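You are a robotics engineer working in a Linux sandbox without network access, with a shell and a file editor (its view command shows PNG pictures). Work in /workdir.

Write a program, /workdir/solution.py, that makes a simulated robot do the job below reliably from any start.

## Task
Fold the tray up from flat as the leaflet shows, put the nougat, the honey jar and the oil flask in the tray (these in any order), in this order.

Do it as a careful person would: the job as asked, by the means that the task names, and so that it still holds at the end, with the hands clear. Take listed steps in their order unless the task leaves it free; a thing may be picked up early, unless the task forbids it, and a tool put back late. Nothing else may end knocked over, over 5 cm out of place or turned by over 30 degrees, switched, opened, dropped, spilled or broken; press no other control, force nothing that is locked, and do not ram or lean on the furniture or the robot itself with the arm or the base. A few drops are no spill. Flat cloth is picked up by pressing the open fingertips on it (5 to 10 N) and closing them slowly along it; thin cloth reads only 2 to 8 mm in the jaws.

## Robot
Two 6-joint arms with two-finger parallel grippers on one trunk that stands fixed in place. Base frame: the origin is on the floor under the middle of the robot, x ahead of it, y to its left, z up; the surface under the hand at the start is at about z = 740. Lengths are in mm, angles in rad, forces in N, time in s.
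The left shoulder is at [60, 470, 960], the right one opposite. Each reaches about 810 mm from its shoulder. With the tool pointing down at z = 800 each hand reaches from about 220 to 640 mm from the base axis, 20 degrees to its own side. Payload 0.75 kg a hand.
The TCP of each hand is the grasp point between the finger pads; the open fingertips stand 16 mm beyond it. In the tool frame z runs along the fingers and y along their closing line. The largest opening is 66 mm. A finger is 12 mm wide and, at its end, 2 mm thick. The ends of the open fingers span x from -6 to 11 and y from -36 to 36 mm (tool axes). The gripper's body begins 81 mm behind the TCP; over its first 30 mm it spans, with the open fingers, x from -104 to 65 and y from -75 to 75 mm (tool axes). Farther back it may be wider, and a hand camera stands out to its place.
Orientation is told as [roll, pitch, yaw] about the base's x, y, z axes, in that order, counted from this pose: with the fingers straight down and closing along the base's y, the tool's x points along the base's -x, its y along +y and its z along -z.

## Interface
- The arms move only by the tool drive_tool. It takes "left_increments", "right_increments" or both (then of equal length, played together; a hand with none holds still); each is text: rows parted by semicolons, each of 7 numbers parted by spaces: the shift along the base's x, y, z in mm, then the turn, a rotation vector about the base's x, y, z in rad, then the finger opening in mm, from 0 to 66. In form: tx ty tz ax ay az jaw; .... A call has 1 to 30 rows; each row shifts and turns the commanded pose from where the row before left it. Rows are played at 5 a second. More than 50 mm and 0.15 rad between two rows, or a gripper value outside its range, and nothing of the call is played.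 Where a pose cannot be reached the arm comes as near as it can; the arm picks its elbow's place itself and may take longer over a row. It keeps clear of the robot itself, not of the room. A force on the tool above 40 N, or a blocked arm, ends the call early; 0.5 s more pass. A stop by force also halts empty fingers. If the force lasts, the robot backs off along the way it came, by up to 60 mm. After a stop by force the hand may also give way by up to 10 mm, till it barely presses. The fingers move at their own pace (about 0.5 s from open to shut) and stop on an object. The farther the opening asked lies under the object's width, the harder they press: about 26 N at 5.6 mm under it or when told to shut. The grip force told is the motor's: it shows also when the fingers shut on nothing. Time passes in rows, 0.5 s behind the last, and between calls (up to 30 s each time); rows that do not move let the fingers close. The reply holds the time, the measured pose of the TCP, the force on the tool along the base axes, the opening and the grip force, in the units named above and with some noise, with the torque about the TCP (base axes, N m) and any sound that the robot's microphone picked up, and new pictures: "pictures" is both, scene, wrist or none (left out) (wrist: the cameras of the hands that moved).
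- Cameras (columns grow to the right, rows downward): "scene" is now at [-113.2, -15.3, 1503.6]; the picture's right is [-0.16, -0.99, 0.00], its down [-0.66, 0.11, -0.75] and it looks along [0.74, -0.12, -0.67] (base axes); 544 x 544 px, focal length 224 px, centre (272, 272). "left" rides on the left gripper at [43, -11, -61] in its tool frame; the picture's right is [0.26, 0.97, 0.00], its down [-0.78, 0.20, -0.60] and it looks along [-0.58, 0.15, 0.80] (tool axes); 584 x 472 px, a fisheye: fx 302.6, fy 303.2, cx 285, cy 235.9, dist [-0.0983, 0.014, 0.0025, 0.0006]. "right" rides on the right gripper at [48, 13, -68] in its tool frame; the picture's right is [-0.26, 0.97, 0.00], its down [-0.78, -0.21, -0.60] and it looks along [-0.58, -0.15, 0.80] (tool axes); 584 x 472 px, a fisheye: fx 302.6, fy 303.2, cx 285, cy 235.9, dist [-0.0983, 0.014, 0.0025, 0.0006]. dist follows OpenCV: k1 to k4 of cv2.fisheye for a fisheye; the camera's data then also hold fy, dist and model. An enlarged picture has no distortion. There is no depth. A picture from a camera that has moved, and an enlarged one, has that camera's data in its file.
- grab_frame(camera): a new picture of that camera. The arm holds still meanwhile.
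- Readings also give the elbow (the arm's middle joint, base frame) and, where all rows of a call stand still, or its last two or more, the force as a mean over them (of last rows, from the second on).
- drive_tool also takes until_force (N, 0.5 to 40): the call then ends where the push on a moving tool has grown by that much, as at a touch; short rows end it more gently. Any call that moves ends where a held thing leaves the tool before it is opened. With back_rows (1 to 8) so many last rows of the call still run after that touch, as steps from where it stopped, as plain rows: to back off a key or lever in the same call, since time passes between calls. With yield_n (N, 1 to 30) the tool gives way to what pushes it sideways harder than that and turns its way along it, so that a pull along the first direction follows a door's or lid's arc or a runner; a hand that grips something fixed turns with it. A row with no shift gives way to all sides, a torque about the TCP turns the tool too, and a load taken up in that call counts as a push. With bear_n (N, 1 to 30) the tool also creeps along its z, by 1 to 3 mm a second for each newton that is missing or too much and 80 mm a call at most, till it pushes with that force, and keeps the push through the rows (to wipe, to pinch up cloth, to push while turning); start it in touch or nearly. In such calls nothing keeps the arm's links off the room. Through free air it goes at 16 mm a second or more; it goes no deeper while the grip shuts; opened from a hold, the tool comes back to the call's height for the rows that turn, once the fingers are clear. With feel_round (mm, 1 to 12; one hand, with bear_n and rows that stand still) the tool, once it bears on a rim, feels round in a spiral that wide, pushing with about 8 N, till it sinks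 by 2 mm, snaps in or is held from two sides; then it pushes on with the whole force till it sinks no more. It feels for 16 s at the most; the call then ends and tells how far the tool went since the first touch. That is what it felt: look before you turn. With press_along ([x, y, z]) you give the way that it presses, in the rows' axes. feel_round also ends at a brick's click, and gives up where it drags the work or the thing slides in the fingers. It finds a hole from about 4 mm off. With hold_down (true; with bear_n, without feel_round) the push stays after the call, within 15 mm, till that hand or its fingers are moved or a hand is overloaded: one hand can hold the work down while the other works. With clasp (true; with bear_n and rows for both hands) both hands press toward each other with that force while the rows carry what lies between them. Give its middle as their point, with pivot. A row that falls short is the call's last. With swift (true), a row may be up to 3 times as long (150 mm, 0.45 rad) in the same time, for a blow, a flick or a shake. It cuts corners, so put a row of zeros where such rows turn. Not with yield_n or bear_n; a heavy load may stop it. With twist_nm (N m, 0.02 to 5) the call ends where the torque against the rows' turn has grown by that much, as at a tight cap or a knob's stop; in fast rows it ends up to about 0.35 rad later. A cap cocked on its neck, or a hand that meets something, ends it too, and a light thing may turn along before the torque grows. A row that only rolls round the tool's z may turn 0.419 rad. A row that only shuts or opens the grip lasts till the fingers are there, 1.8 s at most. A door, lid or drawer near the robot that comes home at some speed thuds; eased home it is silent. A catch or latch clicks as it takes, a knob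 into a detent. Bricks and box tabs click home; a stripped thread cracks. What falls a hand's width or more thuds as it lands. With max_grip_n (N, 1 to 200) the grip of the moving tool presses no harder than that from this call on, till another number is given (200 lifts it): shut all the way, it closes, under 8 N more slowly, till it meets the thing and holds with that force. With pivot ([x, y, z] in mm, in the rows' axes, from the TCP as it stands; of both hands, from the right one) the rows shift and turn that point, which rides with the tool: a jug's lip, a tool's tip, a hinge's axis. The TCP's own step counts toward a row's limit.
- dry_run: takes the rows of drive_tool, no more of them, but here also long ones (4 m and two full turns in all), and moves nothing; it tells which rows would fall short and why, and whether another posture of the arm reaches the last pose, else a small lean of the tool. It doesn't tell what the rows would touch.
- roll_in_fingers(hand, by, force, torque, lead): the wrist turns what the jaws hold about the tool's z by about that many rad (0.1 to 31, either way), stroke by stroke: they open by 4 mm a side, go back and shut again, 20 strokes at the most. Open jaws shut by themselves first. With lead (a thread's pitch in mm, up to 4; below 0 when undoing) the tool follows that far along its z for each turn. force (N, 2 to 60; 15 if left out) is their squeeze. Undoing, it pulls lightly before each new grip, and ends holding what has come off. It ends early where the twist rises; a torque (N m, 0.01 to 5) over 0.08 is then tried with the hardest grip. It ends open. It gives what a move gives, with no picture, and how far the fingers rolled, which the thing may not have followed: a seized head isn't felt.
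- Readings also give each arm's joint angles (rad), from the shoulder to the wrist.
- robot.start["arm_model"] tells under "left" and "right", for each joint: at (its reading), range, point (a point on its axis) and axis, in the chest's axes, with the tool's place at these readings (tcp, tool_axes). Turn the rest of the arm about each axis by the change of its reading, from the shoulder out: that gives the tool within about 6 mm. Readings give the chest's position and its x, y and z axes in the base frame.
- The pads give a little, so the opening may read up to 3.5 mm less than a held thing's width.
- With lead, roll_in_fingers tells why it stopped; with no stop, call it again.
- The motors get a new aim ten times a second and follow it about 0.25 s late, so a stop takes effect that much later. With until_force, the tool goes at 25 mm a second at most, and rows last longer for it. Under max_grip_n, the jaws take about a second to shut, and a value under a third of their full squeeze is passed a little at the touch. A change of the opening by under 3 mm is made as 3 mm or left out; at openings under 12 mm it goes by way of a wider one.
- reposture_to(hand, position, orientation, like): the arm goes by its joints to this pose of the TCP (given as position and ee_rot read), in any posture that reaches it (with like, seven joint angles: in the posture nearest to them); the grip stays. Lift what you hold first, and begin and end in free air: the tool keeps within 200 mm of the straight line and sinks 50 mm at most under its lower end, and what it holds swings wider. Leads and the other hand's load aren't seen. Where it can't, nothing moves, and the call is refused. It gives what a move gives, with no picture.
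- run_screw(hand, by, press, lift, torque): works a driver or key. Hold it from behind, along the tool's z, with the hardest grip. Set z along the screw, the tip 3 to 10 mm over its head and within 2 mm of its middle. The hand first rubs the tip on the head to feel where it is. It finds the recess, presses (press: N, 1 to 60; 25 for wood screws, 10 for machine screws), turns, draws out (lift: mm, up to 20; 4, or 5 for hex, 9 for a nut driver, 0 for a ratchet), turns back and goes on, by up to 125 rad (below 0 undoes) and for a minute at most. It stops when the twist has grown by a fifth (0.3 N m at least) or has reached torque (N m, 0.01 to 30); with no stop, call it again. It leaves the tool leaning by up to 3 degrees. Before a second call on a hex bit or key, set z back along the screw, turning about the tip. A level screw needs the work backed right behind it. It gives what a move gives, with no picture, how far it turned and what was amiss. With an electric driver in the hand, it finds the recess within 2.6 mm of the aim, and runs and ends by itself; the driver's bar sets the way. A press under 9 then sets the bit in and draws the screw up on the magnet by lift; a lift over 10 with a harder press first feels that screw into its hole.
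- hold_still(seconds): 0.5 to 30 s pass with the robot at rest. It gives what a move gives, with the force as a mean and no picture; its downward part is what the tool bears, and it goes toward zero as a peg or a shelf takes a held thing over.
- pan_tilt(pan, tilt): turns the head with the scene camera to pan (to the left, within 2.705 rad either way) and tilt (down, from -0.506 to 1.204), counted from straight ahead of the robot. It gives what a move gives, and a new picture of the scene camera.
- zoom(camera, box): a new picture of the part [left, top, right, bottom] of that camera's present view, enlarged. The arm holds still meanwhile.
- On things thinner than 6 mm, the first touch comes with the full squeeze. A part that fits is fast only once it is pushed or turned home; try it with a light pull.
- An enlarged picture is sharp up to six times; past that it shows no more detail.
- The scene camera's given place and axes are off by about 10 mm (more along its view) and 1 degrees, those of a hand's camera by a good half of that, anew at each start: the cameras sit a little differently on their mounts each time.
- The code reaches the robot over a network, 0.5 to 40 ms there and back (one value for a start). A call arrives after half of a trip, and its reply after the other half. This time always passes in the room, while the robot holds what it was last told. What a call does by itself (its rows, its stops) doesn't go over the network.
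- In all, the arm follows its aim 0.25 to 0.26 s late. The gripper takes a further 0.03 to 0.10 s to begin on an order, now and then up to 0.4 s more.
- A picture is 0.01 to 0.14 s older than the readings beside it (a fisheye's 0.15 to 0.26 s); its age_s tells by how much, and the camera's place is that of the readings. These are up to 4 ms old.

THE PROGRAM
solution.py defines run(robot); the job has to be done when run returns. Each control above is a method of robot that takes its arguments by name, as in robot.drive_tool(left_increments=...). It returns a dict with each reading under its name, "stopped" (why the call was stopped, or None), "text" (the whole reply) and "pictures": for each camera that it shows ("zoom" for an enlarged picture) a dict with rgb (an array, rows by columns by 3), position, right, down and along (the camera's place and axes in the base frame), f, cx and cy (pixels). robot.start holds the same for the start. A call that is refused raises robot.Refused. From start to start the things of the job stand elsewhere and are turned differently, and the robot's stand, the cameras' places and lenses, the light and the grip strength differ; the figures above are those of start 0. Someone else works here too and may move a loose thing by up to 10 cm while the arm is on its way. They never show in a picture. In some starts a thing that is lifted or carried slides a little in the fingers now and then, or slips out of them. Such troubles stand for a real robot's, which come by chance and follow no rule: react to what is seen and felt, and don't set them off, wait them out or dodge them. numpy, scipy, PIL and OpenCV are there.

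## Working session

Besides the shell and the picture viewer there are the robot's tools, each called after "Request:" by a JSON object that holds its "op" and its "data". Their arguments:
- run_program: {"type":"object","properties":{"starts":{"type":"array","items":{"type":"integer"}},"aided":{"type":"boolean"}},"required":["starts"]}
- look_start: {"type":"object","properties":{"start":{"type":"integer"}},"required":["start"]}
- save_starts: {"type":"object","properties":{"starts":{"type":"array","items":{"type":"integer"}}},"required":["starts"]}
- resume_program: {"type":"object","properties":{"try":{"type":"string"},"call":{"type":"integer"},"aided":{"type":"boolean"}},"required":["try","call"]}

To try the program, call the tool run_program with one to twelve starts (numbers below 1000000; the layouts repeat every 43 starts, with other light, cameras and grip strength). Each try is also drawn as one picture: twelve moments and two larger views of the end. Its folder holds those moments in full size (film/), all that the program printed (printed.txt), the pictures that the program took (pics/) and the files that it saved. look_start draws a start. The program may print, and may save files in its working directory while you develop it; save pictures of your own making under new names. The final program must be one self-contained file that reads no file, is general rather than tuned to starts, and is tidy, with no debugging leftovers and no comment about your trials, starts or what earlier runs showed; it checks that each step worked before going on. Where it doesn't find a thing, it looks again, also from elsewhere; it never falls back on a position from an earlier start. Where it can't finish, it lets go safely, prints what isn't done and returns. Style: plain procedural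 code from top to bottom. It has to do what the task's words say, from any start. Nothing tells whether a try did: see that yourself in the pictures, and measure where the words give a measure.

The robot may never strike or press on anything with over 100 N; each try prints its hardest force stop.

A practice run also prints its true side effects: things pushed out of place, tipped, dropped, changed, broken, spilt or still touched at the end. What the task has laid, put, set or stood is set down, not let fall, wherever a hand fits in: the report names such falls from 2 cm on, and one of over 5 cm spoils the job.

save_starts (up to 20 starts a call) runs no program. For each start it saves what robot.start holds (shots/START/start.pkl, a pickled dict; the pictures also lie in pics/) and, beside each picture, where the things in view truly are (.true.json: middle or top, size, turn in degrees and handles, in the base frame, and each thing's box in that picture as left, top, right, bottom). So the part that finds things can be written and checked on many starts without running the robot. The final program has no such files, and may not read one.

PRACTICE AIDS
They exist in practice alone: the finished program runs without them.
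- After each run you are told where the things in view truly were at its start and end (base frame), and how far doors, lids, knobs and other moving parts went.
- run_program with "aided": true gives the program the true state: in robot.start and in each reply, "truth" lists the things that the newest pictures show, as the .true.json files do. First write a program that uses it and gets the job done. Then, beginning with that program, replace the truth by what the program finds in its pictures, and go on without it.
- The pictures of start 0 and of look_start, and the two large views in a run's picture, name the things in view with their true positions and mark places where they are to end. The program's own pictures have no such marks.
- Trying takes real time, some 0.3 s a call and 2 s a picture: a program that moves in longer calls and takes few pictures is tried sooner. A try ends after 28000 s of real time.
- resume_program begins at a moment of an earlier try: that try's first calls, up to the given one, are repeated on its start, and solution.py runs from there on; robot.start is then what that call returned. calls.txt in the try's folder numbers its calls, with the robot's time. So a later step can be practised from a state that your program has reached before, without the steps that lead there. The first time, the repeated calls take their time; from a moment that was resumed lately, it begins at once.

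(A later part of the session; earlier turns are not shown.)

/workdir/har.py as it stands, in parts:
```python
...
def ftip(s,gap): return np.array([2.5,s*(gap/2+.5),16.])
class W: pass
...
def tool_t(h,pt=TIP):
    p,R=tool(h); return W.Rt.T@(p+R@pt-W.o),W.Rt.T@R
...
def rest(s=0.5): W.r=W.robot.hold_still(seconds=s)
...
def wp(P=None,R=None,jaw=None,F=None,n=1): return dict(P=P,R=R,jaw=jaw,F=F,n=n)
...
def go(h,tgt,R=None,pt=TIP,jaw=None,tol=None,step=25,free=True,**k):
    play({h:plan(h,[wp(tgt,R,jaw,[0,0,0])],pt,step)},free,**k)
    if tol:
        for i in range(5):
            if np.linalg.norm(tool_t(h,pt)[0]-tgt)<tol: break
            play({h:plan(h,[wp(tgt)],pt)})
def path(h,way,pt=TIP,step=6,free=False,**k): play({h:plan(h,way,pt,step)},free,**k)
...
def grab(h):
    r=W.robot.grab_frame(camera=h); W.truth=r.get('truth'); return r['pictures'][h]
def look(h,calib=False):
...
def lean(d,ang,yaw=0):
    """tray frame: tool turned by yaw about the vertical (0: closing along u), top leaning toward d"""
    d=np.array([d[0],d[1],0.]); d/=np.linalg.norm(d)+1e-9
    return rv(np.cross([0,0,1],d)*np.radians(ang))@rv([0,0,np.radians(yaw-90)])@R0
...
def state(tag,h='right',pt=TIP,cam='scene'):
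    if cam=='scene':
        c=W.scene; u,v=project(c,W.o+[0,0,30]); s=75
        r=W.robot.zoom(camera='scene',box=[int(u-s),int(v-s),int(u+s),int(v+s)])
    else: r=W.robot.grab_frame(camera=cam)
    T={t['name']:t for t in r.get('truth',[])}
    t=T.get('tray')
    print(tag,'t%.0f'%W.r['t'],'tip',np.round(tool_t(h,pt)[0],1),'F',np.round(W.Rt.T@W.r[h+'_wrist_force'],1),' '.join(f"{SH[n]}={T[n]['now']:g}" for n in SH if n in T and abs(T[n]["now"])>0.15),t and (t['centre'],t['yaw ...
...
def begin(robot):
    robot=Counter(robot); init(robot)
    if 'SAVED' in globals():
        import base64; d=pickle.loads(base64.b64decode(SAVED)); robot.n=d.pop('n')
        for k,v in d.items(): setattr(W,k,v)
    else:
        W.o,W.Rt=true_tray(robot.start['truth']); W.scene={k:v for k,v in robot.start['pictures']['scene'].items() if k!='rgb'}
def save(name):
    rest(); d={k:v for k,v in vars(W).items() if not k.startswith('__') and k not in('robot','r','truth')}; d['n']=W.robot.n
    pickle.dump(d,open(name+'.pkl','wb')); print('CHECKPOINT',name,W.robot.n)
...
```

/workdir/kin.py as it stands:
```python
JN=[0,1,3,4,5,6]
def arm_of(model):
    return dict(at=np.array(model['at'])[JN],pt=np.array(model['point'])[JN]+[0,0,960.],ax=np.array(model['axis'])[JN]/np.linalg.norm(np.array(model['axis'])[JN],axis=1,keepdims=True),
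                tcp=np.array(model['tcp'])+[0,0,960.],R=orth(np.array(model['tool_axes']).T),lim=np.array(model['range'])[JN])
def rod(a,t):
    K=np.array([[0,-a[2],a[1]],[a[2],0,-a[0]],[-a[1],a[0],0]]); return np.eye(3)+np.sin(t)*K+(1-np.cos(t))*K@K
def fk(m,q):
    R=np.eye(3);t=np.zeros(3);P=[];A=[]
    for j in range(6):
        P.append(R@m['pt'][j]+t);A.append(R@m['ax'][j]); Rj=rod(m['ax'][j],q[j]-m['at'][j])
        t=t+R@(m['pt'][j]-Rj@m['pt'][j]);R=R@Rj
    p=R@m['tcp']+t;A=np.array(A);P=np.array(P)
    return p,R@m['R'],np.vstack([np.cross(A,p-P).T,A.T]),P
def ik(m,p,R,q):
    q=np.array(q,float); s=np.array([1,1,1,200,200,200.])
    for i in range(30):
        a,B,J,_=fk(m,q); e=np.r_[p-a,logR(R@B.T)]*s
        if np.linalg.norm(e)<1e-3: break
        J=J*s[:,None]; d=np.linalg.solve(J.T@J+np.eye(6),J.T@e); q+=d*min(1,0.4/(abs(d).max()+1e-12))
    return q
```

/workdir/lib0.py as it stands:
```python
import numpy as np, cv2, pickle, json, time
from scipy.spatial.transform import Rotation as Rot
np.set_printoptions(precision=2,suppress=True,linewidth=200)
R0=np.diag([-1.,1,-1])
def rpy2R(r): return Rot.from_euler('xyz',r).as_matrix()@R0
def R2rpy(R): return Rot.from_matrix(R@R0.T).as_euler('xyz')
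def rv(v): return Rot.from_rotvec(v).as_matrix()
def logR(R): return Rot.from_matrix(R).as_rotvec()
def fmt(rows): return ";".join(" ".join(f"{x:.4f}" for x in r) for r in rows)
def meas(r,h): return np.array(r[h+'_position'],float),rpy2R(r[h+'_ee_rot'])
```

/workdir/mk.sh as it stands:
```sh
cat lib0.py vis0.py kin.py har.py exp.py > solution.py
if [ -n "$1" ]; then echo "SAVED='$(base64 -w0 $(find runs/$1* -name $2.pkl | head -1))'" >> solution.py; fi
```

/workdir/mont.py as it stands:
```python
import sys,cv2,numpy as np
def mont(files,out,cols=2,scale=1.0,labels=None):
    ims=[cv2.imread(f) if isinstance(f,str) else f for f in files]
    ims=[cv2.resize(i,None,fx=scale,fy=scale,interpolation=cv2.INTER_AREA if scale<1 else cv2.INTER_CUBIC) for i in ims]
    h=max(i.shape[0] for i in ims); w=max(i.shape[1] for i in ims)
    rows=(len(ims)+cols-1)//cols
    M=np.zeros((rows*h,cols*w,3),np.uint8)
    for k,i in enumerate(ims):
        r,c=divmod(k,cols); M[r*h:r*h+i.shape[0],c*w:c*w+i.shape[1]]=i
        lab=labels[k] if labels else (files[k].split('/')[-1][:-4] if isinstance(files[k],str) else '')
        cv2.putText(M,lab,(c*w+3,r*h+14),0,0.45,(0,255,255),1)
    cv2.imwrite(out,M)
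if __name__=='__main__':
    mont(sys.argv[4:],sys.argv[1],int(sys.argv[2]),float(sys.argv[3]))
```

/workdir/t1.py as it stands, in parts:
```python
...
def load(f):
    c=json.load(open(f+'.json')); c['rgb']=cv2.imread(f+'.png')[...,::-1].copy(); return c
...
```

View /workdir/start0/pics/000_scene.png

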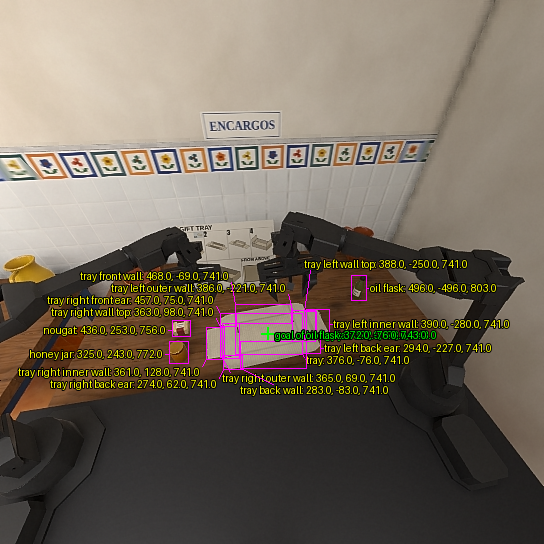

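```bash
cd /workdir && ls runs/017_start0 runs/008_start0 runs/008_start0/pics tmp pics; cat runs/008_start0/printed.txt; cat runs/016_start0/printed.txt; python3 -c "
import json
for t in json.load(open('shots/0/pics/000_scene.true.json'))['things']: print(t)
"
```

```text
pics:

runs/008_start0:
calls.txt
film
film.png
pics
printed.txt
solution.py

runs/008_start0/pics:
000_left.json
000_left.png
000_right.json
000_right.png
000_scene.json
000_scene.png
005_left.json
005_left.png
011_left.json
011_left.png
016_zoom.json
016_zoom.png
019_right.json
019_right.png
025_right.json
025_right.png
029_right.json
029_right.png
030_zoom.json
030_zoom.png
033_zoom.json
033_zoom.png
035_zoom.json
035_zoom.png
037_zoom.json
037_zoom.png
039_zoom.json
039_zoom.png
041_zoom.json
041_zoom.png
044_zoom.json
044_zoom.png
046_zoom.json
046_zoom.png
048_zoom.json
048_zoom.png
050_zoom.json
050_zoom.png
052_zoom.json
052_zoom.png
054_zoom.json
054_zoom.png
057_zoom.json
057_zoom.png
059_zoom.json
059_zoom.png
061_zoom.json
061_zoom.png

runs/017_start0:
calls.txt
film
film.png
pics
printed.txt
solution.py

tmp:
m.png
cam left [57.71324939596294, -20.8221043078969, -77.75048287328887] [[0.2553606362913779, -0.7753409077303098, -0.5776135578678907], [0.9668438748925081, 0.20599555159867408, 0.1509263207806998], [0.0019664729093651326, -0.5970027717871154, 0.8022367627220773]] 54
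look left dp [-3.26 -3.07 -0.75] dR [-1.74  1.26 -1.79] 165 0.23
look left dp [1.47 0.28 1.1 ] dR [-1.86  0.15 -1.1 ] 82 0.16
held t13 tip [35.  -2.1  0.8] F [ 9.2  5.2 12.6]  ([378.0, -81.0, 741.0], 94.0, 0)
cam right [46.2192985705641, 16.25506937120331, -66.02174969257456] [[-0.2566021198118225, -0.7758954997450175, -0.5763172091682753], [0.9665170032499475, -0.20569488764800362, -0.15340956822902782], [0.00048429001724958356, -0.5963856023336793, 0.8026979374536065]] 66
look right dp [-0.84  3.58 -0.55] dR [-1.74  0.13  3.44] 101 0.24
look right dp [-6.15  9.46 -1.14] dR [-0.21 -1.01  3.6 ] 110 0.16
look right dp [-6.29  9.81 -1.3 ] dR [-0.08 -0.96  3.7 ] 98 0.23
above t22 tip [-237.4   -1.3    5.7] F [0.  4.6 1.4]  ([379.0, -82.0, 741.0], 94.0, 0)
down t23 tip [-237.4   -0.9    4.7] F [-1.4  3.2  2.2]  ([379.0, -82.0, 741.0], 94.0, 0)
angles: [0.19, 0.469, 0.0, 2.1, 0.894, 0.705, -0.557]
right_elbow: [245.0, -433.9, 1200.9]
right joints allow a turn about the tool's z of: [3.491, -2.443]
chest position: [-0.5, -0.0, 960.0]
chest axes: [[1.0, 0.0, 0.0002], [0.0, 1.0, -0.0001], [-0.0002, 0.0001, 1.0]]
head pan, tilt: [-0.162, 0.73]
in t24 tip [-237.6   -1.2    3.9] F [-1.2  3.5  2.3]  ([379.0, -83.0, 741.0], 94.0, 0)
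in t25 tip [-235.5   -1.3    3.2] F [-1.2  3.6  2. ]  ([379.0, -83.0, 741.0], 94.0, 0)
in t26 tip [-233.7   -1.6    2.5] F [-0.3  4.2  2. ]  ([379.0, -83.0, 741.0], 94.0, 0)
in t27 tip [-232.1   -1.8    1.3] F [-1.4  4.   2.6]  ([379.0, -83.0, 741.0], 94.0, 0)
in t28 tip [-230.    -1.7    0.5] F [-1.2  4.   2.8]  ([379.0, -83.0, 741.0], 94.0, 0)
up t29 tip [-229.    -1.6    0.7] F [-1.9  4.   2. ]  ([379.0, -83.0, 741.0], 94.0, 0)
up t30 tip [-229.    -1.4    0.7] F [-2.3  2.1 -0.4]  ([379.0, -83.0, 741.0], 94.0, 0)
up t31 tip [-228.8   -0.9    0.7] F [-2.2  2.1 -1.2]  ([379.0, -83.0, 741.0], 94.0, 0)
up t32 tip [-228.8   -0.9    0.9] F [-3.   2.  -2.6]  ([380.0, -83.0, 741.0], 94.0, 0)
up t33 tip [-228.7   -1.     1.1] F [-4.1  1.2 -4.1]  ([380.0, -83.0, 741.0], 94.0, 0)
up t34 tip [-228.6   -1.5    2. ] F [-4.6  0.9 -5.3] Lo=1 ([380.0, -83.0, 741.0], 94.0, 0)
up t35 tip [-228.5   -2.     3.4] F [-5.9  1.4 -4.9] Lo=1 ([380.0, -83.0, 741.0], 94.0, 0)
up t36 tip [-228.    -3.1    5.6] F [-5.5  0.5 -3.9] Lo=1 Lt=1 Li=1 ([380.0, -83.0, 741.0], 94.0, 0)
cam left [ 57.77 -20.73 -77.76] 57
look left dp [-3.08 -2.6  -0.73] dR [-1.74  1.26 -1.79] 165 0.2
look left dp [ 3.27 -2.47  2.14] dR [-1.07 -0.4  -0.08] 89 0.1
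held t14 tip [80.2 -0.5  1.9] F [ 4.1  2.5 23.5]  ([376.0, -76.0, 741.0], 94.0, 0)
cam right [ 46.31  16.32 -65.88] 67
look right dp [ 2.28 -1.98 -0.71] dR [-1.69  0.04  3.53] 97 0.23
look right dp [ 3.11 -3.32 -3.19] dR [-1.73 -0.78  3.58] 118 0.07
look right dp [ 2.99 -3.48 -3.36] dR [-1.76 -0.71  3.61] 106 0.08
above t25 tip [-52.2 127.6   4.7] F [-1.6  0.5  2.3]  ([376.0, -76.0, 741.0], 94.0, 0)
down t29 tip [-50.1 124.7   0.6] F [ 3.6 -2.3 -5.2]  ([376.0, -76.0, 741.0], 94.0, 0)
CHECKPOINT edge 33
in t32 tip [-50.3 117.5   2.1] F [-3.5  7.4  1.1]  ([377.0, -76.0, 741.0], 95.0, 0)
arc t33 tip [-51.2 107.   16.6] F [ 0.4  0.2 -5.1]  ([377.0, -76.0, 741.0], 95.0, 0)
arc t34 tip [-52.7 103.2  28. ] F [-0.1  1.1 -4. ]  ([377.0, -76.0, 741.0], 95.0, 0)
arc t35 tip [-52.7  96.9  37.4] F [ 0.9 -0.6 -3.4]  ([377.0, -76.0, 741.0], 95.0, 0)
push t37 tip [-49.6  80.7  33.6] F [-3.3  2.8  2.4]  ([377.0, -76.0, 741.0], 95.0, 0)
  back t38 tip [-49.3 115.   28.8] F [ 4.5 -3.5 -2.8]  ([377.0, -76.0, 741.0], 95.0, 0)
push t40 tip [-50.1  65.6  31.6] F [-4.1  3.3  0.3]  ([377.0, -76.0, 741.0], 95.0, 0)
  back t42 tip [-49.8 113.3  27.7] F [ 5.1 -3.6 -2.8]  ([377.0, -76.0, 741.0], 95.0, 0)
push t44 tip [-49.4  56.3  32.2] F [-3.7  3.4  1.5]  ([377.0, -76.0, 741.0], 95.0, 0)
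  back t46 tip [-49.8 115.7  26.9] F [ 4.5 -2.6 -3.4]  ([377.0, -76.0, 741.0], 95.0, 0)
push t49 tip [-49.8  46.1  32. ] F [-4.6  3.5  0.9]  ([377.0, -76.0, 741.0], 95.0, 0)
  back t50 tip [-48.7 115.4  27.9] F [ 4.5 -3.  -3.8]  ([377.0, -76.0, 741.0], 95.0, 0)
push t54 tip [-49.9  36.3  31.5] F [-3.8  3.9  0.5]  ([377.0, -76.0, 741.0], 95.0, 0)
  back t56 tip [-49.6 115.6  27.1] F [ 4.6 -2.9 -3. ]  ([377.0, -76.0, 741.0], 95.0, 0)
push t59 tip [-48.9  26.6  30.5] F [-3.   4.1  0.7]  ([377.0, -76.0, 741.0], 95.0, 0)
  back t61 tip [-48.3 115.4  27.5] F [ 4.9 -3.9 -2.8]  ([377.0, -76.0, 741.0], 95.0, 0)
{'name': 'tray', 'centre': [376.0, -76.0, 741.0], 'size': [236.0, 133.0, 3.0], 'yaw': 94.0, 'tilt': 0, 'foot_top_z': [740.0, 743.0], 'box': [235, 313, 302, 354]}
{'name': 'nougat', 'centre': [436.0, 253.0, 756.0], 'size': [58.0, 46.0, 32.0], 'yaw': -86.0, 'tilt': 0, 'foot_top_z': [740.0, 772.0], 'box': [172, 320, 190, 336]}
{'name': 'tray inside', 'top': [372.0, -76.0, 743.0], 'size': [192.0, 106.0], 'yaw': 94.0}
{'name': 'honey jar', 'centre': [325.0, 243.0, 772.0], 'size': [52.0, 52.0, 65.0], 'yaw': 64.0, 'tilt': 0, 'foot_top_z': [740.0, 805.0], 'box': [169, 341, 188, 363]}
{'name': 'oil flask', 'centre': [496.0, -496.0, 803.0], 'size': [39.0, 39.0, 127.0], 'yaw': -166.0, 'tilt': 0, 'foot_top_z': [740.0, 867.0], 'box': [351, 275, 366, 300]}
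{'name': 'tray right inner wall', 'centre': [361.0, 128.0, 741.0], 'handles': [[360.0, 146.0, 741.0]], 'moves': 'turns', 'axis': [1.0, 0.07, 0.0], 'pivot': [363.0, 102.0, 741.0], 'now': 0.0, 'shut_open': [90.0, 0.0], 'box': [206, 327, 222, 359]}
{'name': 'tray right wall top', 'centre': [363.0, 98.0, 741.0], 'moves': 'turns', 'axis': [1.0, 0.07, 0.0], 'pivot': [363.0, 95.0, 741.0], 'now': 0.0, 'shut_open': [90.0, 0.0], 'box': [220, 327, 224, 357]}
{'name': 'tray right outer wall', 'centre': [365.0, 69.0, 741.0], 'moves': 'turns', 'axis': [1.0, 0.07, 0.0], 'pivot': [367.0, 42.0, 741.0], 'now': 0.0, 'shut_open': [90.0, 0.0], 'box': [222, 323, 239, 358]}
{'name': 'tray right back ear', 'centre': [274.0, 62.0, 741.0], 'handles': [[276.0, 87.0, 741.0]], 'moves': 'turns', 'axis': [1.0, 0.07, 0.0], 'pivot': [274.0, 32.0, 741.0], 'now': 0.0, 'shut_open': [90.0, 0.0], 'box': [223, 355, 242, 369]}
{'name': 'tray right front ear', 'centre': [457.0, 75.0, 741.0], 'handles': [[451.0, 99.0, 741.0]], 'moves': 'turns', 'axis': [1.0, 0.07, 0.0], 'pivot': [461.0, 45.0, 741.0], 'now': 0.0, 'shut_open': [90.0, 0.0], 'box': [220, 313, 236, 326]}
{'name': 'tray back wall', 'centre': [283.0, -83.0, 741.0], 'moves': 'turns', 'axis': [-0.07, 1.0, 0.0], 'pivot': [309.0, -81.0, 741.0], 'now': 0.0, 'shut_open': [90.0, 0.0], 'box': [240, 341, 306, 368]}
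{'name': 'tray left back ear', 'centre': [294.0, -227.0, 741.0], 'handles': [[300.0, -251.0, 741.0]], 'moves': 'turns', 'axis': [-1.0, -0.07, 0.0], 'pivot': [290.0, -197.0, 741.0], 'now': 0.0, 'shut_open': [90.0, 0.0], 'box': [302, 339, 320, 353]}
{'name': 'tray left outer wall', 'centre': [386.0, -221.0, 741.0], 'moves': 'turns', 'axis': [-1.0, -0.07, 0.0], 'pivot': [384.0, -194.0, 741.0], 'now': 0.0, 'shut_open': [90.0, 0.0], 'box': [292, 310, 315, 341]}
{'name': 'tray front wall', 'centre': [468.0, -69.0, 741.0], 'moves': 'turns', 'axis': [0.07, -1.0, 0.0], 'pivot': [442.0, -71.0, 741.0], 'now': 0.0, 'shut_open': [90.0, 0.0], 'box': [235, 304, 291, 323]}
{'name': 'tray left wall top', 'centre': [388.0, -250.0, 741.0], 'moves': 'turns', 'axis': [-1.0, -0.07, 0.0], 'pivot': [388.0, -247.0, 741.0], 'now': 0.0, 'shut_open': [90.0, 0.0], 'box': [304, 311, 316, 337]}
{'name': 'tray left inner wall', 'centre': [390.0, -280.0, 741.0], 'handles': [[391.0, -298.0, 741.0]], 'moves': 'turns', 'axis': [-1.0, -0.07, 0.0], 'pivot': [388.0, -254.0, 741.0], 'now': 0.0, 'shut_open': [90.0, 0.0], 'box': [306, 309, 329, 337]}
```

```bash
cd /workdir && cat > exp.py <<'E'
def run(robot):
    begin(robot)
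    L,Rr='left','right'
    go(L,[200,0,200])
    R=lean([0,1],3,90); s=np.sign(R[1,1]); u=-30
    go(Rr,[0,0,130],lean([0,1],0,0)); look(Rr,True)
    go(Rr,[u,93,70],R); look(Rr)
    go(Rr,[u,93,12],R,tol=1.5); look(Rr)
    go(Rr,[u,93,6],R,tol=1.0); state('above',Rr)
    save('above')
    pin=ftip(-s,66); pout=ftip(s,66)
    print(tool_t(Rr,pin)[0],tool_t(Rr,pout)[0])
    path(Rr,[wp([u,93,1.5],n=2),wp(F=[0,0,-8],n=3)],step=3); state('down',Rr)
    print(tool_t(Rr,pin)[0],tool_t(Rr,pout)[0])
    path(Rr,[wp(jaw=50,n=4)],max_grip_n=8); state('shut',Rr); g=W.r['right_width']; print(g,W.r['right_gripper_force'])
    pin=ftip(-s,g); pout=ftip(s,g)
    print(tool_t(Rr,pin)[0],tool_t(Rr,pout)[0]); grab(Rr)
    for a in (5,10,15,20,30,40,50):
        path(Rr,[wp(R=lean([0,1],3-a,90),n=3)],pin); state('a%d'%a,Rr,pout); print('   ',tool_t(Rr,pin)[0],W.r['right_width'],W.r['right_gripper_force'])
    grab(Rr)
    path(Rr,[wp(jaw=66,n=3)],pin); state('open',Rr,pout)
    rest(3); state('later',Rr,pout)
E
sh mk.sh
```

```text
(no output)
```

Request:
{"op": "run_program", "data": {"starts": [0], "aided": true}}

```text
start 0: the program ran to its end; ended at 34 s after 40 calls; force stops 0; side effects: wg tray is still touched; wg tray back is still touched; picture: runs/018_start0/film.png
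truly, at the start (base frame, mm): tray middle [376.0, -76.0, 741.0], turned 94.0 degrees; nougat middle [436.0, 253.0, 756.0], turned -86.0 degrees; tray inside top [372.0, -76.0, 743.0], turned 94.0 degrees; honey jar middle [325.0, 243.0, 772.0], turned 64.0 degrees; oil flask middle [496.0, -496.0, 803.0], turned -166.0 degrees; tray right inner wall middle [361.0, 128.0, 741.0], turned to 0.0 degrees (shut 90.0, open 0.0); tray right wall top middle [363.0, 98.0, 741.0], turned to 0.0 degrees (shut 90.0, open 0.0); tray right outer wall middle [365.0, 69.0, 741.0], turned to 0.0 degrees (shut 90.0, open 0.0); tray right back ear middle [274.0, 62.0, 741.0], turned to 0.0 degrees (shut 90.0, open 0.0); tray right front ear middle [457.0, 75.0, 741.0], turned to 0.0 degrees (shut 90.0, open 0.0); tray back wall middle [283.0, -83.0, 741.0], turned to 0.0 degrees (shut 90.0, open 0.0); tray left back ear middle [294.0, -227.0, 741.0], turned to 0.0 degrees (shut 90.0, open 0.0); tray left outer wall middle [386.0, -221.0, 741.0], turned to 0.0 degrees (shut 90.0, open 0.0); tray front wall middle [468.0, -69.0, 741.0], turned to 0.0 degrees (shut 90.0, open 0.0); tray left wall top middle [388.0, -250.0, 741.0], turned to 0.0 degrees (shut 90.0, open 0.0); tray left inner wall middle [390.0, -280.0, 741.0], turned to 0.0 degrees (shut 90.0, open 0.0)
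truly, at the end (base frame, mm): tray middle [373.0, -76.0, 742.0], turned 94.0 degrees; nougat middle [436.0, 253.0, 756.0], turned -86.0 degrees; tray inside top [369.0, -76.0, 743.0], turned 94.0 degrees; honey jar middle [325.0, 243.0, 772.0], turned 64.0 degrees; oil flask middle [496.0, -496.0, 803.0], turned -166.0 degrees; tray back wall middle [280.0, -82.0, 742.0], turned to 0.0 degrees (shut 90.0, open 0.0); tray left back ear middle [291.0, -226.0, 742.0], turned to 0.0 degrees (shut 90.0, open 0.0); tray left outer wall middle [383.0, -220.0, 742.0], turned to 0.0 degrees (shut 90.0, open 0.0); tray left wall top middle [385.0, -250.0, 742.0], turned to 0.0 degrees (shut 90.0, open 0.0); tray front wall middle [466.0, -70.0, 742.0], turned to 0.0 degrees (shut 90.0, open 0.0); tray right back ear middle [272.0, 62.0, 742.0], turned to 0.0 degrees (shut 90.0, open 0.0); tray right outer wall middle [364.0, 69.0, 742.0], turned to 0.0 degrees (shut 90.0, open 0.0); tray left inner wall middle [387.0, -280.0, 742.0], turned to -0.0 degrees (shut 90.0, open 0.0); tray left front ear middle [474.0, -214.0, 742.0], turned to 0.0 degrees (shut 90.0, open 0.0); tray right inner wall middle [360.0, 128.0, 742.0], turned to -0.0 degrees (shut 90.0, open 0.0); tray right wall top middle [362.0, 99.0, 742.0], turned to -0.0 degrees (shut 90.0, open 0.0)
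truly, parts that move: tray right inner wall turns from 90 (shut) to 0 (open) degrees: 0 at the start, 0 to 0 on the way, -0 at the end; tray right wall top turns from 90 (shut) to 0 (open) degrees: 0 at the start, 0 to 0 on the way, -0 at the end; tray right outer wall turns from 90 (shut) to 0 (open) degrees: 0 at the start, 0 to 0 on the way, 0 at the end; tray right back ear turns from 90 (shut) to 0 (open) degrees: 0 at the start, 0 to 0 on the way, 0 at the end; tray right front ear turns from 90 (shut) to 0 (open) degrees: 0 at the start, 0 to 0 on the way, 0 at the end; tray back wall turns from 90 (shut) to 0 (open) degrees: 0 at the start, 0 to 4.8 on the way, 0 at the end; tray left back ear turns from 90 (shut) to 0 (open) degrees: 0 at the start, 0 to 0 on the way, 0 at the end; tray left outer wall turns from 90 (shut) to 0 (open) degrees: 0 at the start, 0 to 0 on the way, 0 at the end
cam right [ 46.35  16.36 -65.9 ] 64
look right dp [ 2.08 -2.88 -3.29] dR [-1.96 -1.04  3.1 ] 124 0.1
look right dp [ 2.7  -3.95 -3.33] dR [-1.34 -0.47  3.58] 126 0.09
look right dp [ 3.   -4.14 -3.5 ] dR [-1.43 -0.39  3.64] 109 0.11
above t15 tip [-30.7  92.5   6.1] F [ 1.8 -1.   1.9]  ([376.0, -76.0, 741.0], 94.0, 0)
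CHECKPOINT above 16
[-30.98  59.18   7.43] [-30.9  126.09   3.89]
down t18 tip [-30.2  93.6  -0.1] F [-4.9  2.8 10.3]  ([376.0, -76.0, 741.0], 94.0, 0)
[-30.11  60.2    1.7 ] [-30.31 127.1   -1.96]
shut t21 tip [-29.6  96.6  -0.6] F [-4.6  2.7 11.4]  ([373.0, -76.0, 742.0], 94.0, 0)
51.2 5.4
[-29.23  70.53   0.61] [-29.92 122.67  -1.86]
a5 t22 tip [-30.  122.5   2.8] F [-4.1  3.6  8.3] B=4.8 ([373.0, -76.0, 741.0], 94.0, 0)
    [-29.57  70.38   0.92] 51.2 4.3
a10 t23 tip [-29.6 120.9   7.4] F [-2.4  3.3  8. ]  ([372.0, -76.0, 742.0], 94.0, 0)
    [-29.5   69.14   0.98] 49.2 0.2
a15 t24 tip [-30.6 120.   11.7] F [-3.8  2.6  7.8]  ([372.0, -76.0, 742.0], 94.0, 0)
    [-30.85  68.98   0.78] 48.8 0.0
a20 t25 tip [-30.  118.5  15.8] F [-3.9  3.7  8.9]  ([372.0, -76.0, 742.0], 94.0, 0)
    [-30.41  68.56   0.55] 48.8 0.2
a30 t27 tip [-29.9 114.4  24.1] F [-3.7  2.5  8.8]  ([372.0, -76.0, 742.0], 94.0, 0)
    [-30.35  68.01   0.24] 48.8 0.0
a40 t28 tip [-29.6 109.5  31.6] F [-3.9  3.8  8.6]  ([372.0, -76.0, 742.0], 94.0, 0)
    [-30.38  67.83   0.12] 48.4 0.1
a50 t29 tip [-29.7 103.8  37.9] F [-3.9  5.5  8. ]  ([372.0, -76.0, 742.0], 94.0, 0)
    [-30.48  68.13  -0.15] 48.4 0.1
open t30 tip [-28.9 106.9  44.1] F [-7.5  8.3 16.7]  ([373.0, -76.0, 742.0], 94.0, 0)
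later t34 tip [-28.7 106.7  44.1] F [-5.3  5.  17.7]  ([373.0, -76.0, 742.0], 94.0, 0)
```

```bash
cd /workdir && cat > exp.py <<'E'
def run(robot):
    begin(robot)
    L,Rr='left','right'
    R=lean([0,1],3,90); s=np.sign(R[1,1]); u=-30
    pin=ftip(-s,66); pout=ftip(s,66)
    path(Rr,[wp([u,58,3],n=2),wp(F=[0,0,-12],n=3)],pin,step=3); state('down',Rr)
    print(tool_t(Rr,pin)[0],tool_t(Rr,pout)[0])
    path(Rr,[wp(jaw=40,n=4)],max_grip_n=10); state('shut',Rr); g=W.r['right_width']; print(g,W.r['right_gripper_force'])
    pin=ftip(-s,g); pout=ftip(s,g)
    print(tool_t(Rr,pin)[0],tool_t(Rr,pout)[0]); grab(Rr)
    for a in (5,10,15,20,30,40,50):
        path(Rr,[wp(R=lean([0,1],3-a,90),n=3)],pin); state('a%d'%a,Rr,pout); print('   ',tool_t(Rr,pin)[0],W.r['right_width'],W.r['right_gripper_force'])
    grab(Rr)
    path(Rr,[wp(jaw=66,n=3)],pin); state('open',Rr,pout)
    rest(3); state('later',Rr,pout)
E
sh mk.sh 018 above
```

```text
(no output)
```

Request:
{"op": "resume_program", "data": {"try": "runs/018_start0", "call": 16, "aided": true}}

```text
start 0: the program ran to its end; ended at 33 s after 24 calls; force stops 0; side effects: wg tray is still touched; picture: runs/019_start0/film.png
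truly, at the start (base frame, mm): tray middle [376.0, -76.0, 741.0], turned 94.0 degrees; nougat middle [436.0, 253.0, 756.0], turned -86.0 degrees; tray inside top [372.0, -76.0, 743.0], turned 94.0 degrees; honey jar middle [325.0, 243.0, 772.0], turned 64.0 degrees; oil flask middle [496.0, -496.0, 803.0], turned -166.0 degrees; tray right inner wall middle [361.0, 128.0, 741.0], turned to 0.0 degrees (shut 90.0, open 0.0); tray right wall top middle [363.0, 98.0, 741.0], turned to 0.0 degrees (shut 90.0, open 0.0); tray right outer wall middle [365.0, 69.0, 741.0], turned to 0.0 degrees (shut 90.0, open 0.0); tray right back ear middle [274.0, 62.0, 741.0], turned to 0.0 degrees (shut 90.0, open 0.0); tray right front ear middle [457.0, 75.0, 741.0], turned to 0.0 degrees (shut 90.0, open 0.0); tray back wall middle [283.0, -83.0, 741.0], turned to 0.0 degrees (shut 90.0, open 0.0); tray left back ear middle [294.0, -227.0, 741.0], turned to 0.0 degrees (shut 90.0, open 0.0); tray left outer wall middle [386.0, -221.0, 741.0], turned to 0.0 degrees (shut 90.0, open 0.0); tray front wall middle [468.0, -69.0, 741.0], turned to 0.0 degrees (shut 90.0, open 0.0); tray left wall top middle [388.0, -250.0, 741.0], turned to 0.0 degrees (shut 90.0, open 0.0); tray left inner wall middle [390.0, -280.0, 741.0], turned to 0.0 degrees (shut 90.0, open 0.0)
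truly, at the end (base frame, mm): tray middle [370.0, -77.0, 742.0], turned 94.0 degrees; nougat middle [436.0, 253.0, 756.0], turned -86.0 degrees; tray inside top [366.0, -77.0, 743.0], turned 94.0 degrees; honey jar middle [325.0, 243.0, 772.0], turned 64.0 degrees; oil flask middle [496.0, -496.0, 803.0], turned -166.0 degrees; tray back wall middle [277.0, -83.0, 742.0], turned to 0.2 degrees (shut 90.0, open 0.0); tray left back ear middle [288.0, -227.0, 742.0], turned to 0.0 degrees (shut 90.0, open 0.0); tray left outer wall middle [380.0, -222.0, 742.0], turned to 0.1 degrees (shut 90.0, open 0.0); tray left wall top middle [382.0, -252.0, 742.0], turned to -0.0 degrees (shut 90.0, open 0.0); tray front wall middle [463.0, -71.0, 742.0], turned to -0.0 degrees (shut 90.0, open 0.0); tray right back ear middle [269.0, 61.0, 742.0], turned to 0.0 degrees (shut 90.0, open 0.0); tray right outer wall middle [361.0, 68.0, 742.0], turned to 0.1 degrees (shut 90.0, open 0.0); tray left inner wall middle [384.0, -281.0, 742.0], turned to -0.0 degrees (shut 90.0, open 0.0); tray left front ear middle [471.0, -215.0, 742.0], turned to -0.0 degrees (shut 90.0, open 0.0); tray right inner wall middle [357.0, 127.0, 742.0], turned to -0.0 degrees (shut 90.0, open 0.0); tray right wall top middle [359.0, 97.0, 742.0], turned to -0.0 degrees (shut 90.0, open 0.0)
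truly, parts that move: tray right inner wall turns from 90 (shut) to 0 (open) degrees: 0 at the start, 0 to 0 on the way, -0 at the end; tray right wall top turns from 90 (shut) to 0 (open) degrees: 0 at the start, 0 to 0 on the way, -0 at the end; tray right outer wall turns from 90 (shut) to 0 (open) degrees: 0 at the start, 0 to 0.1 on the way, 0.1 at the end; tray right back ear turns from 90 (shut) to 0 (open) degrees: 0 at the start, 0 to 0 on the way, 0 at the end; tray right front ear turns from 90 (shut) to 0 (open) degrees: 0 at the start, 0 to 0 on the way, 0 at the end; tray back wall turns from 90 (shut) to 0 (open) degrees: 0 at the start, 0 to 10.4 on the way, 0.2 at the end; tray left back ear turns from 90 (shut) to 0 (open) degrees: 0 at the start, 0 to 0 on the way, 0 at the end; tray left outer wall turns from 90 (shut) to 0 (open) degrees: 0 at the start, 0 to 0.1 on the way, 0.1 at the end
down t18 tip [-31.2  92.5  -0. ] F [-3.5  2.9 14.4]  ([376.0, -76.0, 741.0], 94.0, 0)
[-31.16  59.09   1.73] [-31.22 126.    -1.8 ]
shut t19 tip [-30.5  94.2  -0.4] F [-3.4  2.9 17.3]  ([373.0, -76.0, 742.0], 94.0, 0)
54.4 9.7
[-30.18  66.53   1.  ] [-30.91 121.86  -1.85]
a5 t20 tip [-30.8 121.3   3.3] F [-2.6  1.5 12.2] B=5.2 ([373.0, -76.0, 741.0], 94.0, 0)
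    [-30.15  65.99   1.4 ] 54.4 9.5
a10 t21 tip [-30.5 120.6   7.9] F [-4.4  3.5 14.2] B=10.4 ([373.0, -76.0, 741.0], 94.0, 0)
    [-29.84  65.6    1.28] 54.4 8.7
a15 t23 tip [-30.9 117.1  11.5] F [-1.7  0.1  8.4]  ([370.0, -77.0, 742.0], 94.0, 0)
    [-30.97  62.9   -0.04] 40.0 0.3
a20 t24 tip [-31.2 115.9  15.3] F [-0.9  2.4 10.6]  ([370.0, -77.0, 742.0], 94.0, 0)
    [-31.32  62.92  -0.77] 39.6 0.2
a30 t25 tip [-31.2 112.4  23.3] F [-1.2  1.2  9.2]  ([370.0, -77.0, 742.0], 94.0, 0)
    [-31.58  62.98  -1.68] 39.6 0.0
a40 t26 tip [-31.1 108.2  30.2] F [-1.3  2.4  7.9]  ([369.0, -78.0, 742.0], 94.0, 0)
    [-31.77  63.86  -3.01] 39.6 0.0
a50 t28 tip [-31.5 102.6  36.5] F [-3.2  4.1  8. ]  ([369.0, -78.0, 742.0], 94.0, 0)
    [-32.33  64.75  -3.91] 39.2 0.0
open t29 tip [-30.  107.9  45.2] F [-7.4  7.1 19.6] B=0.2 ([370.0, -77.0, 742.0], 94.0, 0)
later t33 tip [-29.9 107.8  45.3] F [-7.   7.4 20.8] B=0.2 ([370.0, -77.0, 742.0], 94.0, 0)
```

```bash
cd /workdir && cat > exp.py <<'E'
def run(robot):
    begin(robot)
    L,Rr='left','right'
    R=lean([0,1],3,90); s=np.sign(R[1,1]); u=-30
    pin=ftip(-s,66); pout=ftip(s,66)
    path(Rr,[wp([u,58,3],n=2),wp(F=[0,0,-22],n=3)],pin,step=3); state('down',Rr)
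    print(tool_t(Rr,pin)[0],tool_t(Rr,pout)[0])
    path(Rr,[wp(jaw=44,n=4)],max_grip_n=22); state('shut',Rr); g=W.r['right_width']; print(g,W.r['right_gripper_force'])
    pin=ftip(-s,g); pout=ftip(s,g)
    print(tool_t(Rr,pin)[0],tool_t(Rr,pout)[0]); grab(Rr)
    for a in (4,8,12,16,20,24,28,32,40,50):
        path(Rr,[wp(R=lean([0,1],3-a,90),n=3)],pin); state('a%d'%a,Rr,pout); print('   ',tool_t(Rr,pin)[0],W.r['right_width'],W.r['right_gripper_force'],W.r['right_ft_torque'])
        if a in(8,16): grab(Rr)
    grab(Rr)
    path(Rr,[wp(jaw=66,n=3)],pin); state('open',Rr,pout)
    rest(3); state('later',Rr,pout)
E
sh mk.sh 018 above
```

```text
(no output)
```

Request:
{"op": "resume_program", "data": {"try": "runs/018_start0", "call": 16, "aided": true}}

```text
start 0: the program ran to its end; ended at 41 s after 32 calls; force stops 0; side effects: wg tray is still touched; wg tray back is still touched; picture: runs/020_start0/film.png
truly, at the start (base frame, mm): tray middle [376.0, -76.0, 741.0], turned 94.0 degrees; nougat middle [436.0, 253.0, 756.0], turned -86.0 degrees; tray inside top [372.0, -76.0, 743.0], turned 94.0 degrees; honey jar middle [325.0, 243.0, 772.0], turned 64.0 degrees; oil flask middle [496.0, -496.0, 803.0], turned -166.0 degrees; tray right inner wall middle [361.0, 128.0, 741.0], turned to 0.0 degrees (shut 90.0, open 0.0); tray right wall top middle [363.0, 98.0, 741.0], turned to 0.0 degrees (shut 90.0, open 0.0); tray right outer wall middle [365.0, 69.0, 741.0], turned to 0.0 degrees (shut 90.0, open 0.0); tray right back ear middle [274.0, 62.0, 741.0], turned to 0.0 degrees (shut 90.0, open 0.0); tray right front ear middle [457.0, 75.0, 741.0], turned to 0.0 degrees (shut 90.0, open 0.0); tray back wall middle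 [283.0, -83.0, 741.0], turned to 0.0 degrees (shut 90.0, open 0.0); tray left back ear middle [294.0, -227.0, 741.0], turned to 0.0 degrees (shut 90.0, open 0.0); tray left outer wall middle [386.0, -221.0, 741.0], turned to 0.0 degrees (shut 90.0, open 0.0); tray front wall middle [468.0, -69.0, 741.0], turned to 0.0 degrees (shut 90.0, open 0.0); tray left wall top middle [388.0, -250.0, 741.0], turned to 0.0 degrees (shut 90.0, open 0.0); tray left inner wall middle [390.0, -280.0, 741.0], turned to 0.0 degrees (shut 90.0, open 0.0)
truly, at the end (base frame, mm): tray middle [372.0, -76.0, 742.0], turned 94.0 degrees; nougat middle [436.0, 253.0, 756.0], turned -86.0 degrees; tray inside top [368.0, -76.0, 743.0], turned 94.0 degrees; honey jar middle [325.0, 243.0, 772.0], turned 64.0 degrees; tray back wall middle [279.0, -83.0, 741.0], turned to 0.0 degrees (shut 90.0, open 0.0); tray left back ear middle [291.0, -227.0, 742.0], turned to 0.1 degrees (shut 90.0, open 0.0); tray left outer wall middle [383.0, -221.0, 742.0], turned to 0.2 degrees (shut 90.0, open 0.0); tray left wall top middle [385.0, -250.0, 742.0], turned to -0.0 degrees (shut 90.0, open 0.0); tray front wall middle [465.0, -69.0, 742.0], turned to 0.0 degrees (shut 90.0, open 0.0); tray right back ear middle [270.0, 62.0, 742.0], turned to 0.3 degrees (shut 90.0, open 0.0); tray right outer wall middle [362.0, 69.0, 742.0], turned to 0.1 degrees (shut 90.0, open 0.0); tray left inner wall middle [387.0, -280.0, 742.0], turned to -0.0 degrees (shut 90.0, open 0.0); tray left front ear middle [474.0, -213.0, 742.0], turned to 0.0 degrees (shut 90.0, open 0.0); tray right inner wall middle [358.0, 128.0, 742.0], turned to -0.0 degrees (shut 90.0, open 0.0); tray right wall top middle [360.0,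 99.0, 742.0], turned to -0.0 degrees (shut 90.0, open 0.0); tray right front ear middle [453.0, 75.0, 742.0], turned to 0.0 degrees (shut 90.0, open 0.0)
truly, parts that move: tray right inner wall turns from 90 (shut) to 0 (open) degrees: 0 at the start, 0 to 0 on the way, -0 at the end; tray right wall top turns from 90 (shut) to 0 (open) degrees: 0 at the start, 0 to 0 on the way, -0 at the end; tray right outer wall turns from 90 (shut) to 0 (open) degrees: 0 at the start, 0 to 0.1 on the way, 0.1 at the end; tray right back ear turns from 90 (shut) to 0 (open) degrees: 0 at the start, 0 to 0.3 on the way, 0.3 at the end; tray right front ear turns from 90 (shut) to 0 (open) degrees: 0 at the start, 0 to 0 on the way, 0 at the end; tray back wall turns from 90 (shut) to 0 (open) degrees: 0 at the start, 0 to 8.4 on the way, 0 at the end; tray left back ear turns from 90 (shut) to 0 (open) degrees: 0 at the start, 0 to 0.1 on the way, 0.1 at the end; tray left outer wall turns from 90 (shut) to 0 (open) degrees: 0 at the start, 0 to 0.2 on the way, 0.2 at the end
down t18 tip [-31.6  92.8  -0.3] F [-0.9  0.3 23.9]  ([376.0, -76.0, 741.0], 94.0, 0)
[-31.48  59.32   1.19] [-31.67 126.25  -1.87]
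shut t19 tip [-31.6  93.5  -0.5] F [-5.6  5.  26.2] RB=0.3 ([372.0, -76.0, 742.0], 94.0, 0)
58.0 20.4
[-31.45  64.08   0.88] [-31.69 123.02  -1.94]
a4 t21 tip [-31.6 124.9   2.5] F [-2.1  1.5 21.6] B=4.3 RB=0.3 ([372.0, -76.0, 742.0], 94.0, 0)
    [-31.6   65.89   1.22] 52.8 20.7 [-0.08, -0.73, 0.02]
a8 t22 tip [-31.3 124.3   6.3] F [-4.   5.  22.9] B=8.4 RB=0.3 ([372.0, -76.0, 742.0], 94.0, 0)
    [-31.27  65.56   0.97] 52.8 20.1 [-0.05, -0.86, -0.02]
a12 t24 tip [-31.5 122.1   9.7] F [-3.2  1.5 21.4] Lo=0.2 RB=0.3 ([372.0, -76.0, 742.0], 94.0, 0)
    [-31.59  63.95   0.04] 43.6 0.1 [-0.02, -0.51, 0.1]
a16 t25 tip [-31.4 121.2  12.7] F [-2.8  2.4 22.5] Lo=0.2 RB=0.3 ([372.0, -76.0, 742.0], 94.0, 0)
    [-31.48  63.67  -0.55] 43.6 0.2 [0.0, -0.53, 0.06]
a20 t26 tip [-31.1 120.   16.5] F [-3.2  0.6 21.1] Lo=0.2 RB=0.3 ([372.0, -76.0, 742.0], 94.0, 0)
    [-31.38  63.67  -1.04] 43.2 0.1 [0.0, -0.48, 0.13]
a24 t27 tip [-31.1 118.6  19.8] F [-0.5  1.1 19. ] Lo=0.2 RB=0.3 ([372.0, -76.0, 742.0], 94.0, 0)
    [-31.35  63.5   -1.34] 43.2 0.0 [-0.03, -0.47, 0.09]
a28 t28 tip [-30.9 117.2  23. ] F [-0.7  0.5 18.4] Lo=0.2 RB=0.3 ([372.0, -76.0, 742.0], 94.0, 0)
    [-31.36  63.71  -1.97] 43.2 0.0 [-0.04, -0.42, 0.13]
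a32 t30 tip [-30.9 114.9  25.9] F [-1.5  0.9 18.7] Lo=0.2 RB=0.3 ([372.0, -76.0, 742.0], 94.0, 0)
    [-31.5   63.43  -2.84] 42.8 0.1 [-0.06, -0.41, 0.02]
a40 t31 tip [-30.7 111.1  32. ] F [ 1.2  0.3 17.2] Lo=0.2 RB=0.3 ([372.0, -76.0, 742.0], 94.0, 0)
    [-31.48  63.99  -3.52] 42.4 0.1 [-0.06, -0.34, 0.05]
a50 t32 tip [-30.5 104.5  38.6] F [ 0.6  1.4 17.1] Lo=0.2 RB=0.3 ([372.0, -76.0, 742.0], 94.0, 0)
    [-31.51  64.42  -4.66] 42.4 0.2 [-0.09, -0.25, 0.03]
open t38 tip [-29.3 109.4  45.9] F [-4.8  6.1 27.7] Lo=0.2 RB=0.3 ([372.0, -76.0, 742.0], 94.0, 0)
later t41 tip [-29.2 109.4  45.8] F [-5.   4.7 27.7] Lo=0.2 RB=0.3 ([372.0, -76.0, 742.0], 94.0, 0)
```

```bash
cd /workdir && ls runs/020_start0/pics | grep png | tr '\n' ' '; python3 mont.py tmp/m.png 2 1.3 $(ls runs/020_start0/pics/*_right.png | sed -n '2,3p')
```

```text
022_zoom.png 024_zoom.png 025_right.png 028_zoom.png 030_zoom.png 031_right.png 033_zoom.png 035_zoom.png 036_right.png 039_zoom.png 041_zoom.png 043_zoom.png 045_zoom.png 047_zoom.png 050_zoom.png 051_right.png 054_zoom.png 056_zoom.png 
```

View /workdir/tmp/m.png

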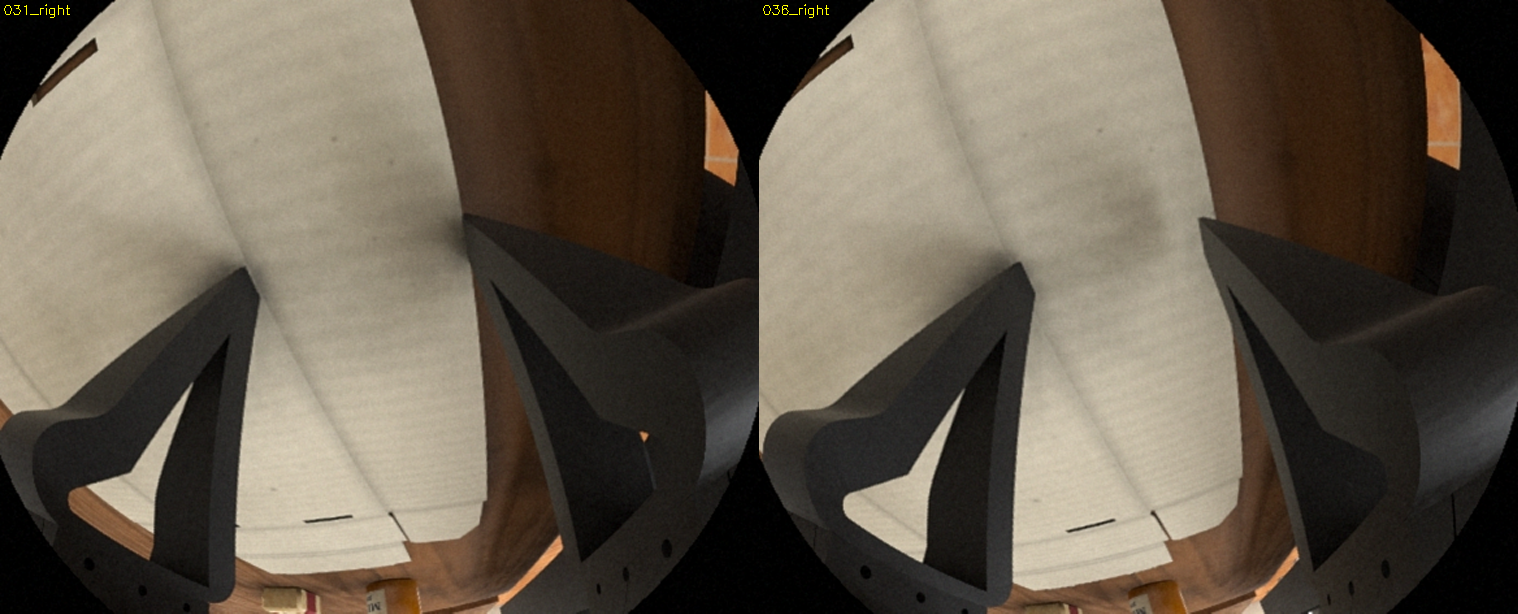

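```bash
cd /workdir && cat >> har.py <<'E'
def ctip(s,gap): return np.array([7.65,s*(gap/2+.5),16.])
def rx(a): return rv([np.radians(a),0,0])
def ry(a): return rv([0,np.radians(a),0])
def rz(a): return rv([0,0,np.radians(a)])
E
cat > exp.py <<'E'
def run(robot):
    begin(robot)
    L,Rr='left','right'
    U={L:75,Rr:-75}; R={L:rx(-3)@lean([1,0],22,-90),Rr:rx(-3)@lean([-1,0],22,90)}
    S={h:np.sign(R[h][1,1]) for h in U}
    for h in U:
        go(h,[U[h]*1.6,0,130],lean([U[h],0],10,-60 if h==L else 60)); look(h,True)
    for h in U:
        pin=ctip(-S[h],66)
        go(h,[U[h],58,60],R[h],pin); look(h)
        go(h,[U[h],58,12],R[h],pin,tol=1.5); look(h)
        go(h,[U[h],58,7],R[h],pin,tol=1.0); state('above',h,pin)
    save('above')
    for h in U:
        pin=ctip(-S[h],66)
        path(h,[wp([U[h],58,3],n=2),wp(F=[0,0,-12],n=3)],pin,step=3); state('down',h,pin); print(tool_t(h,ctip(S[h],66))[0])
    def show(tag,h):
        g=W.r[h+'_width']; state(tag,h,ctip(S[h],g)); print('   ',tool_t(h,ctip(-S[h],g))[0],g,W.r[h+'_gripper_force'],W.r[h+'_ft_torque']); return ctip(-S[h],g)
    path(L,[wp(jaw=44,n=4)],max_grip_n=10); pin=show('shutA',L)
    path(L,[wp(R=rx(7)@R[L],n=3)],pin); show('liftA',L)
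    path(Rr,[wp(jaw=44,n=4)],max_grip_n=20); pin=show('shutB',Rr)
    path(L,[wp(jaw=66,n=3)]); show('openA',L)
    save('relay')
    for a in (5,10,15,20,30,40):
        path(Rr,[wp(R=rx(a)@R[Rr],n=3)],pin); show('a%d'%a,Rr)
    path(Rr,[wp(jaw=66,n=3)],pin); show('open',Rr)
    rest(3); show('later',Rr)
E
sh mk.sh
```

```text
(no output)
```

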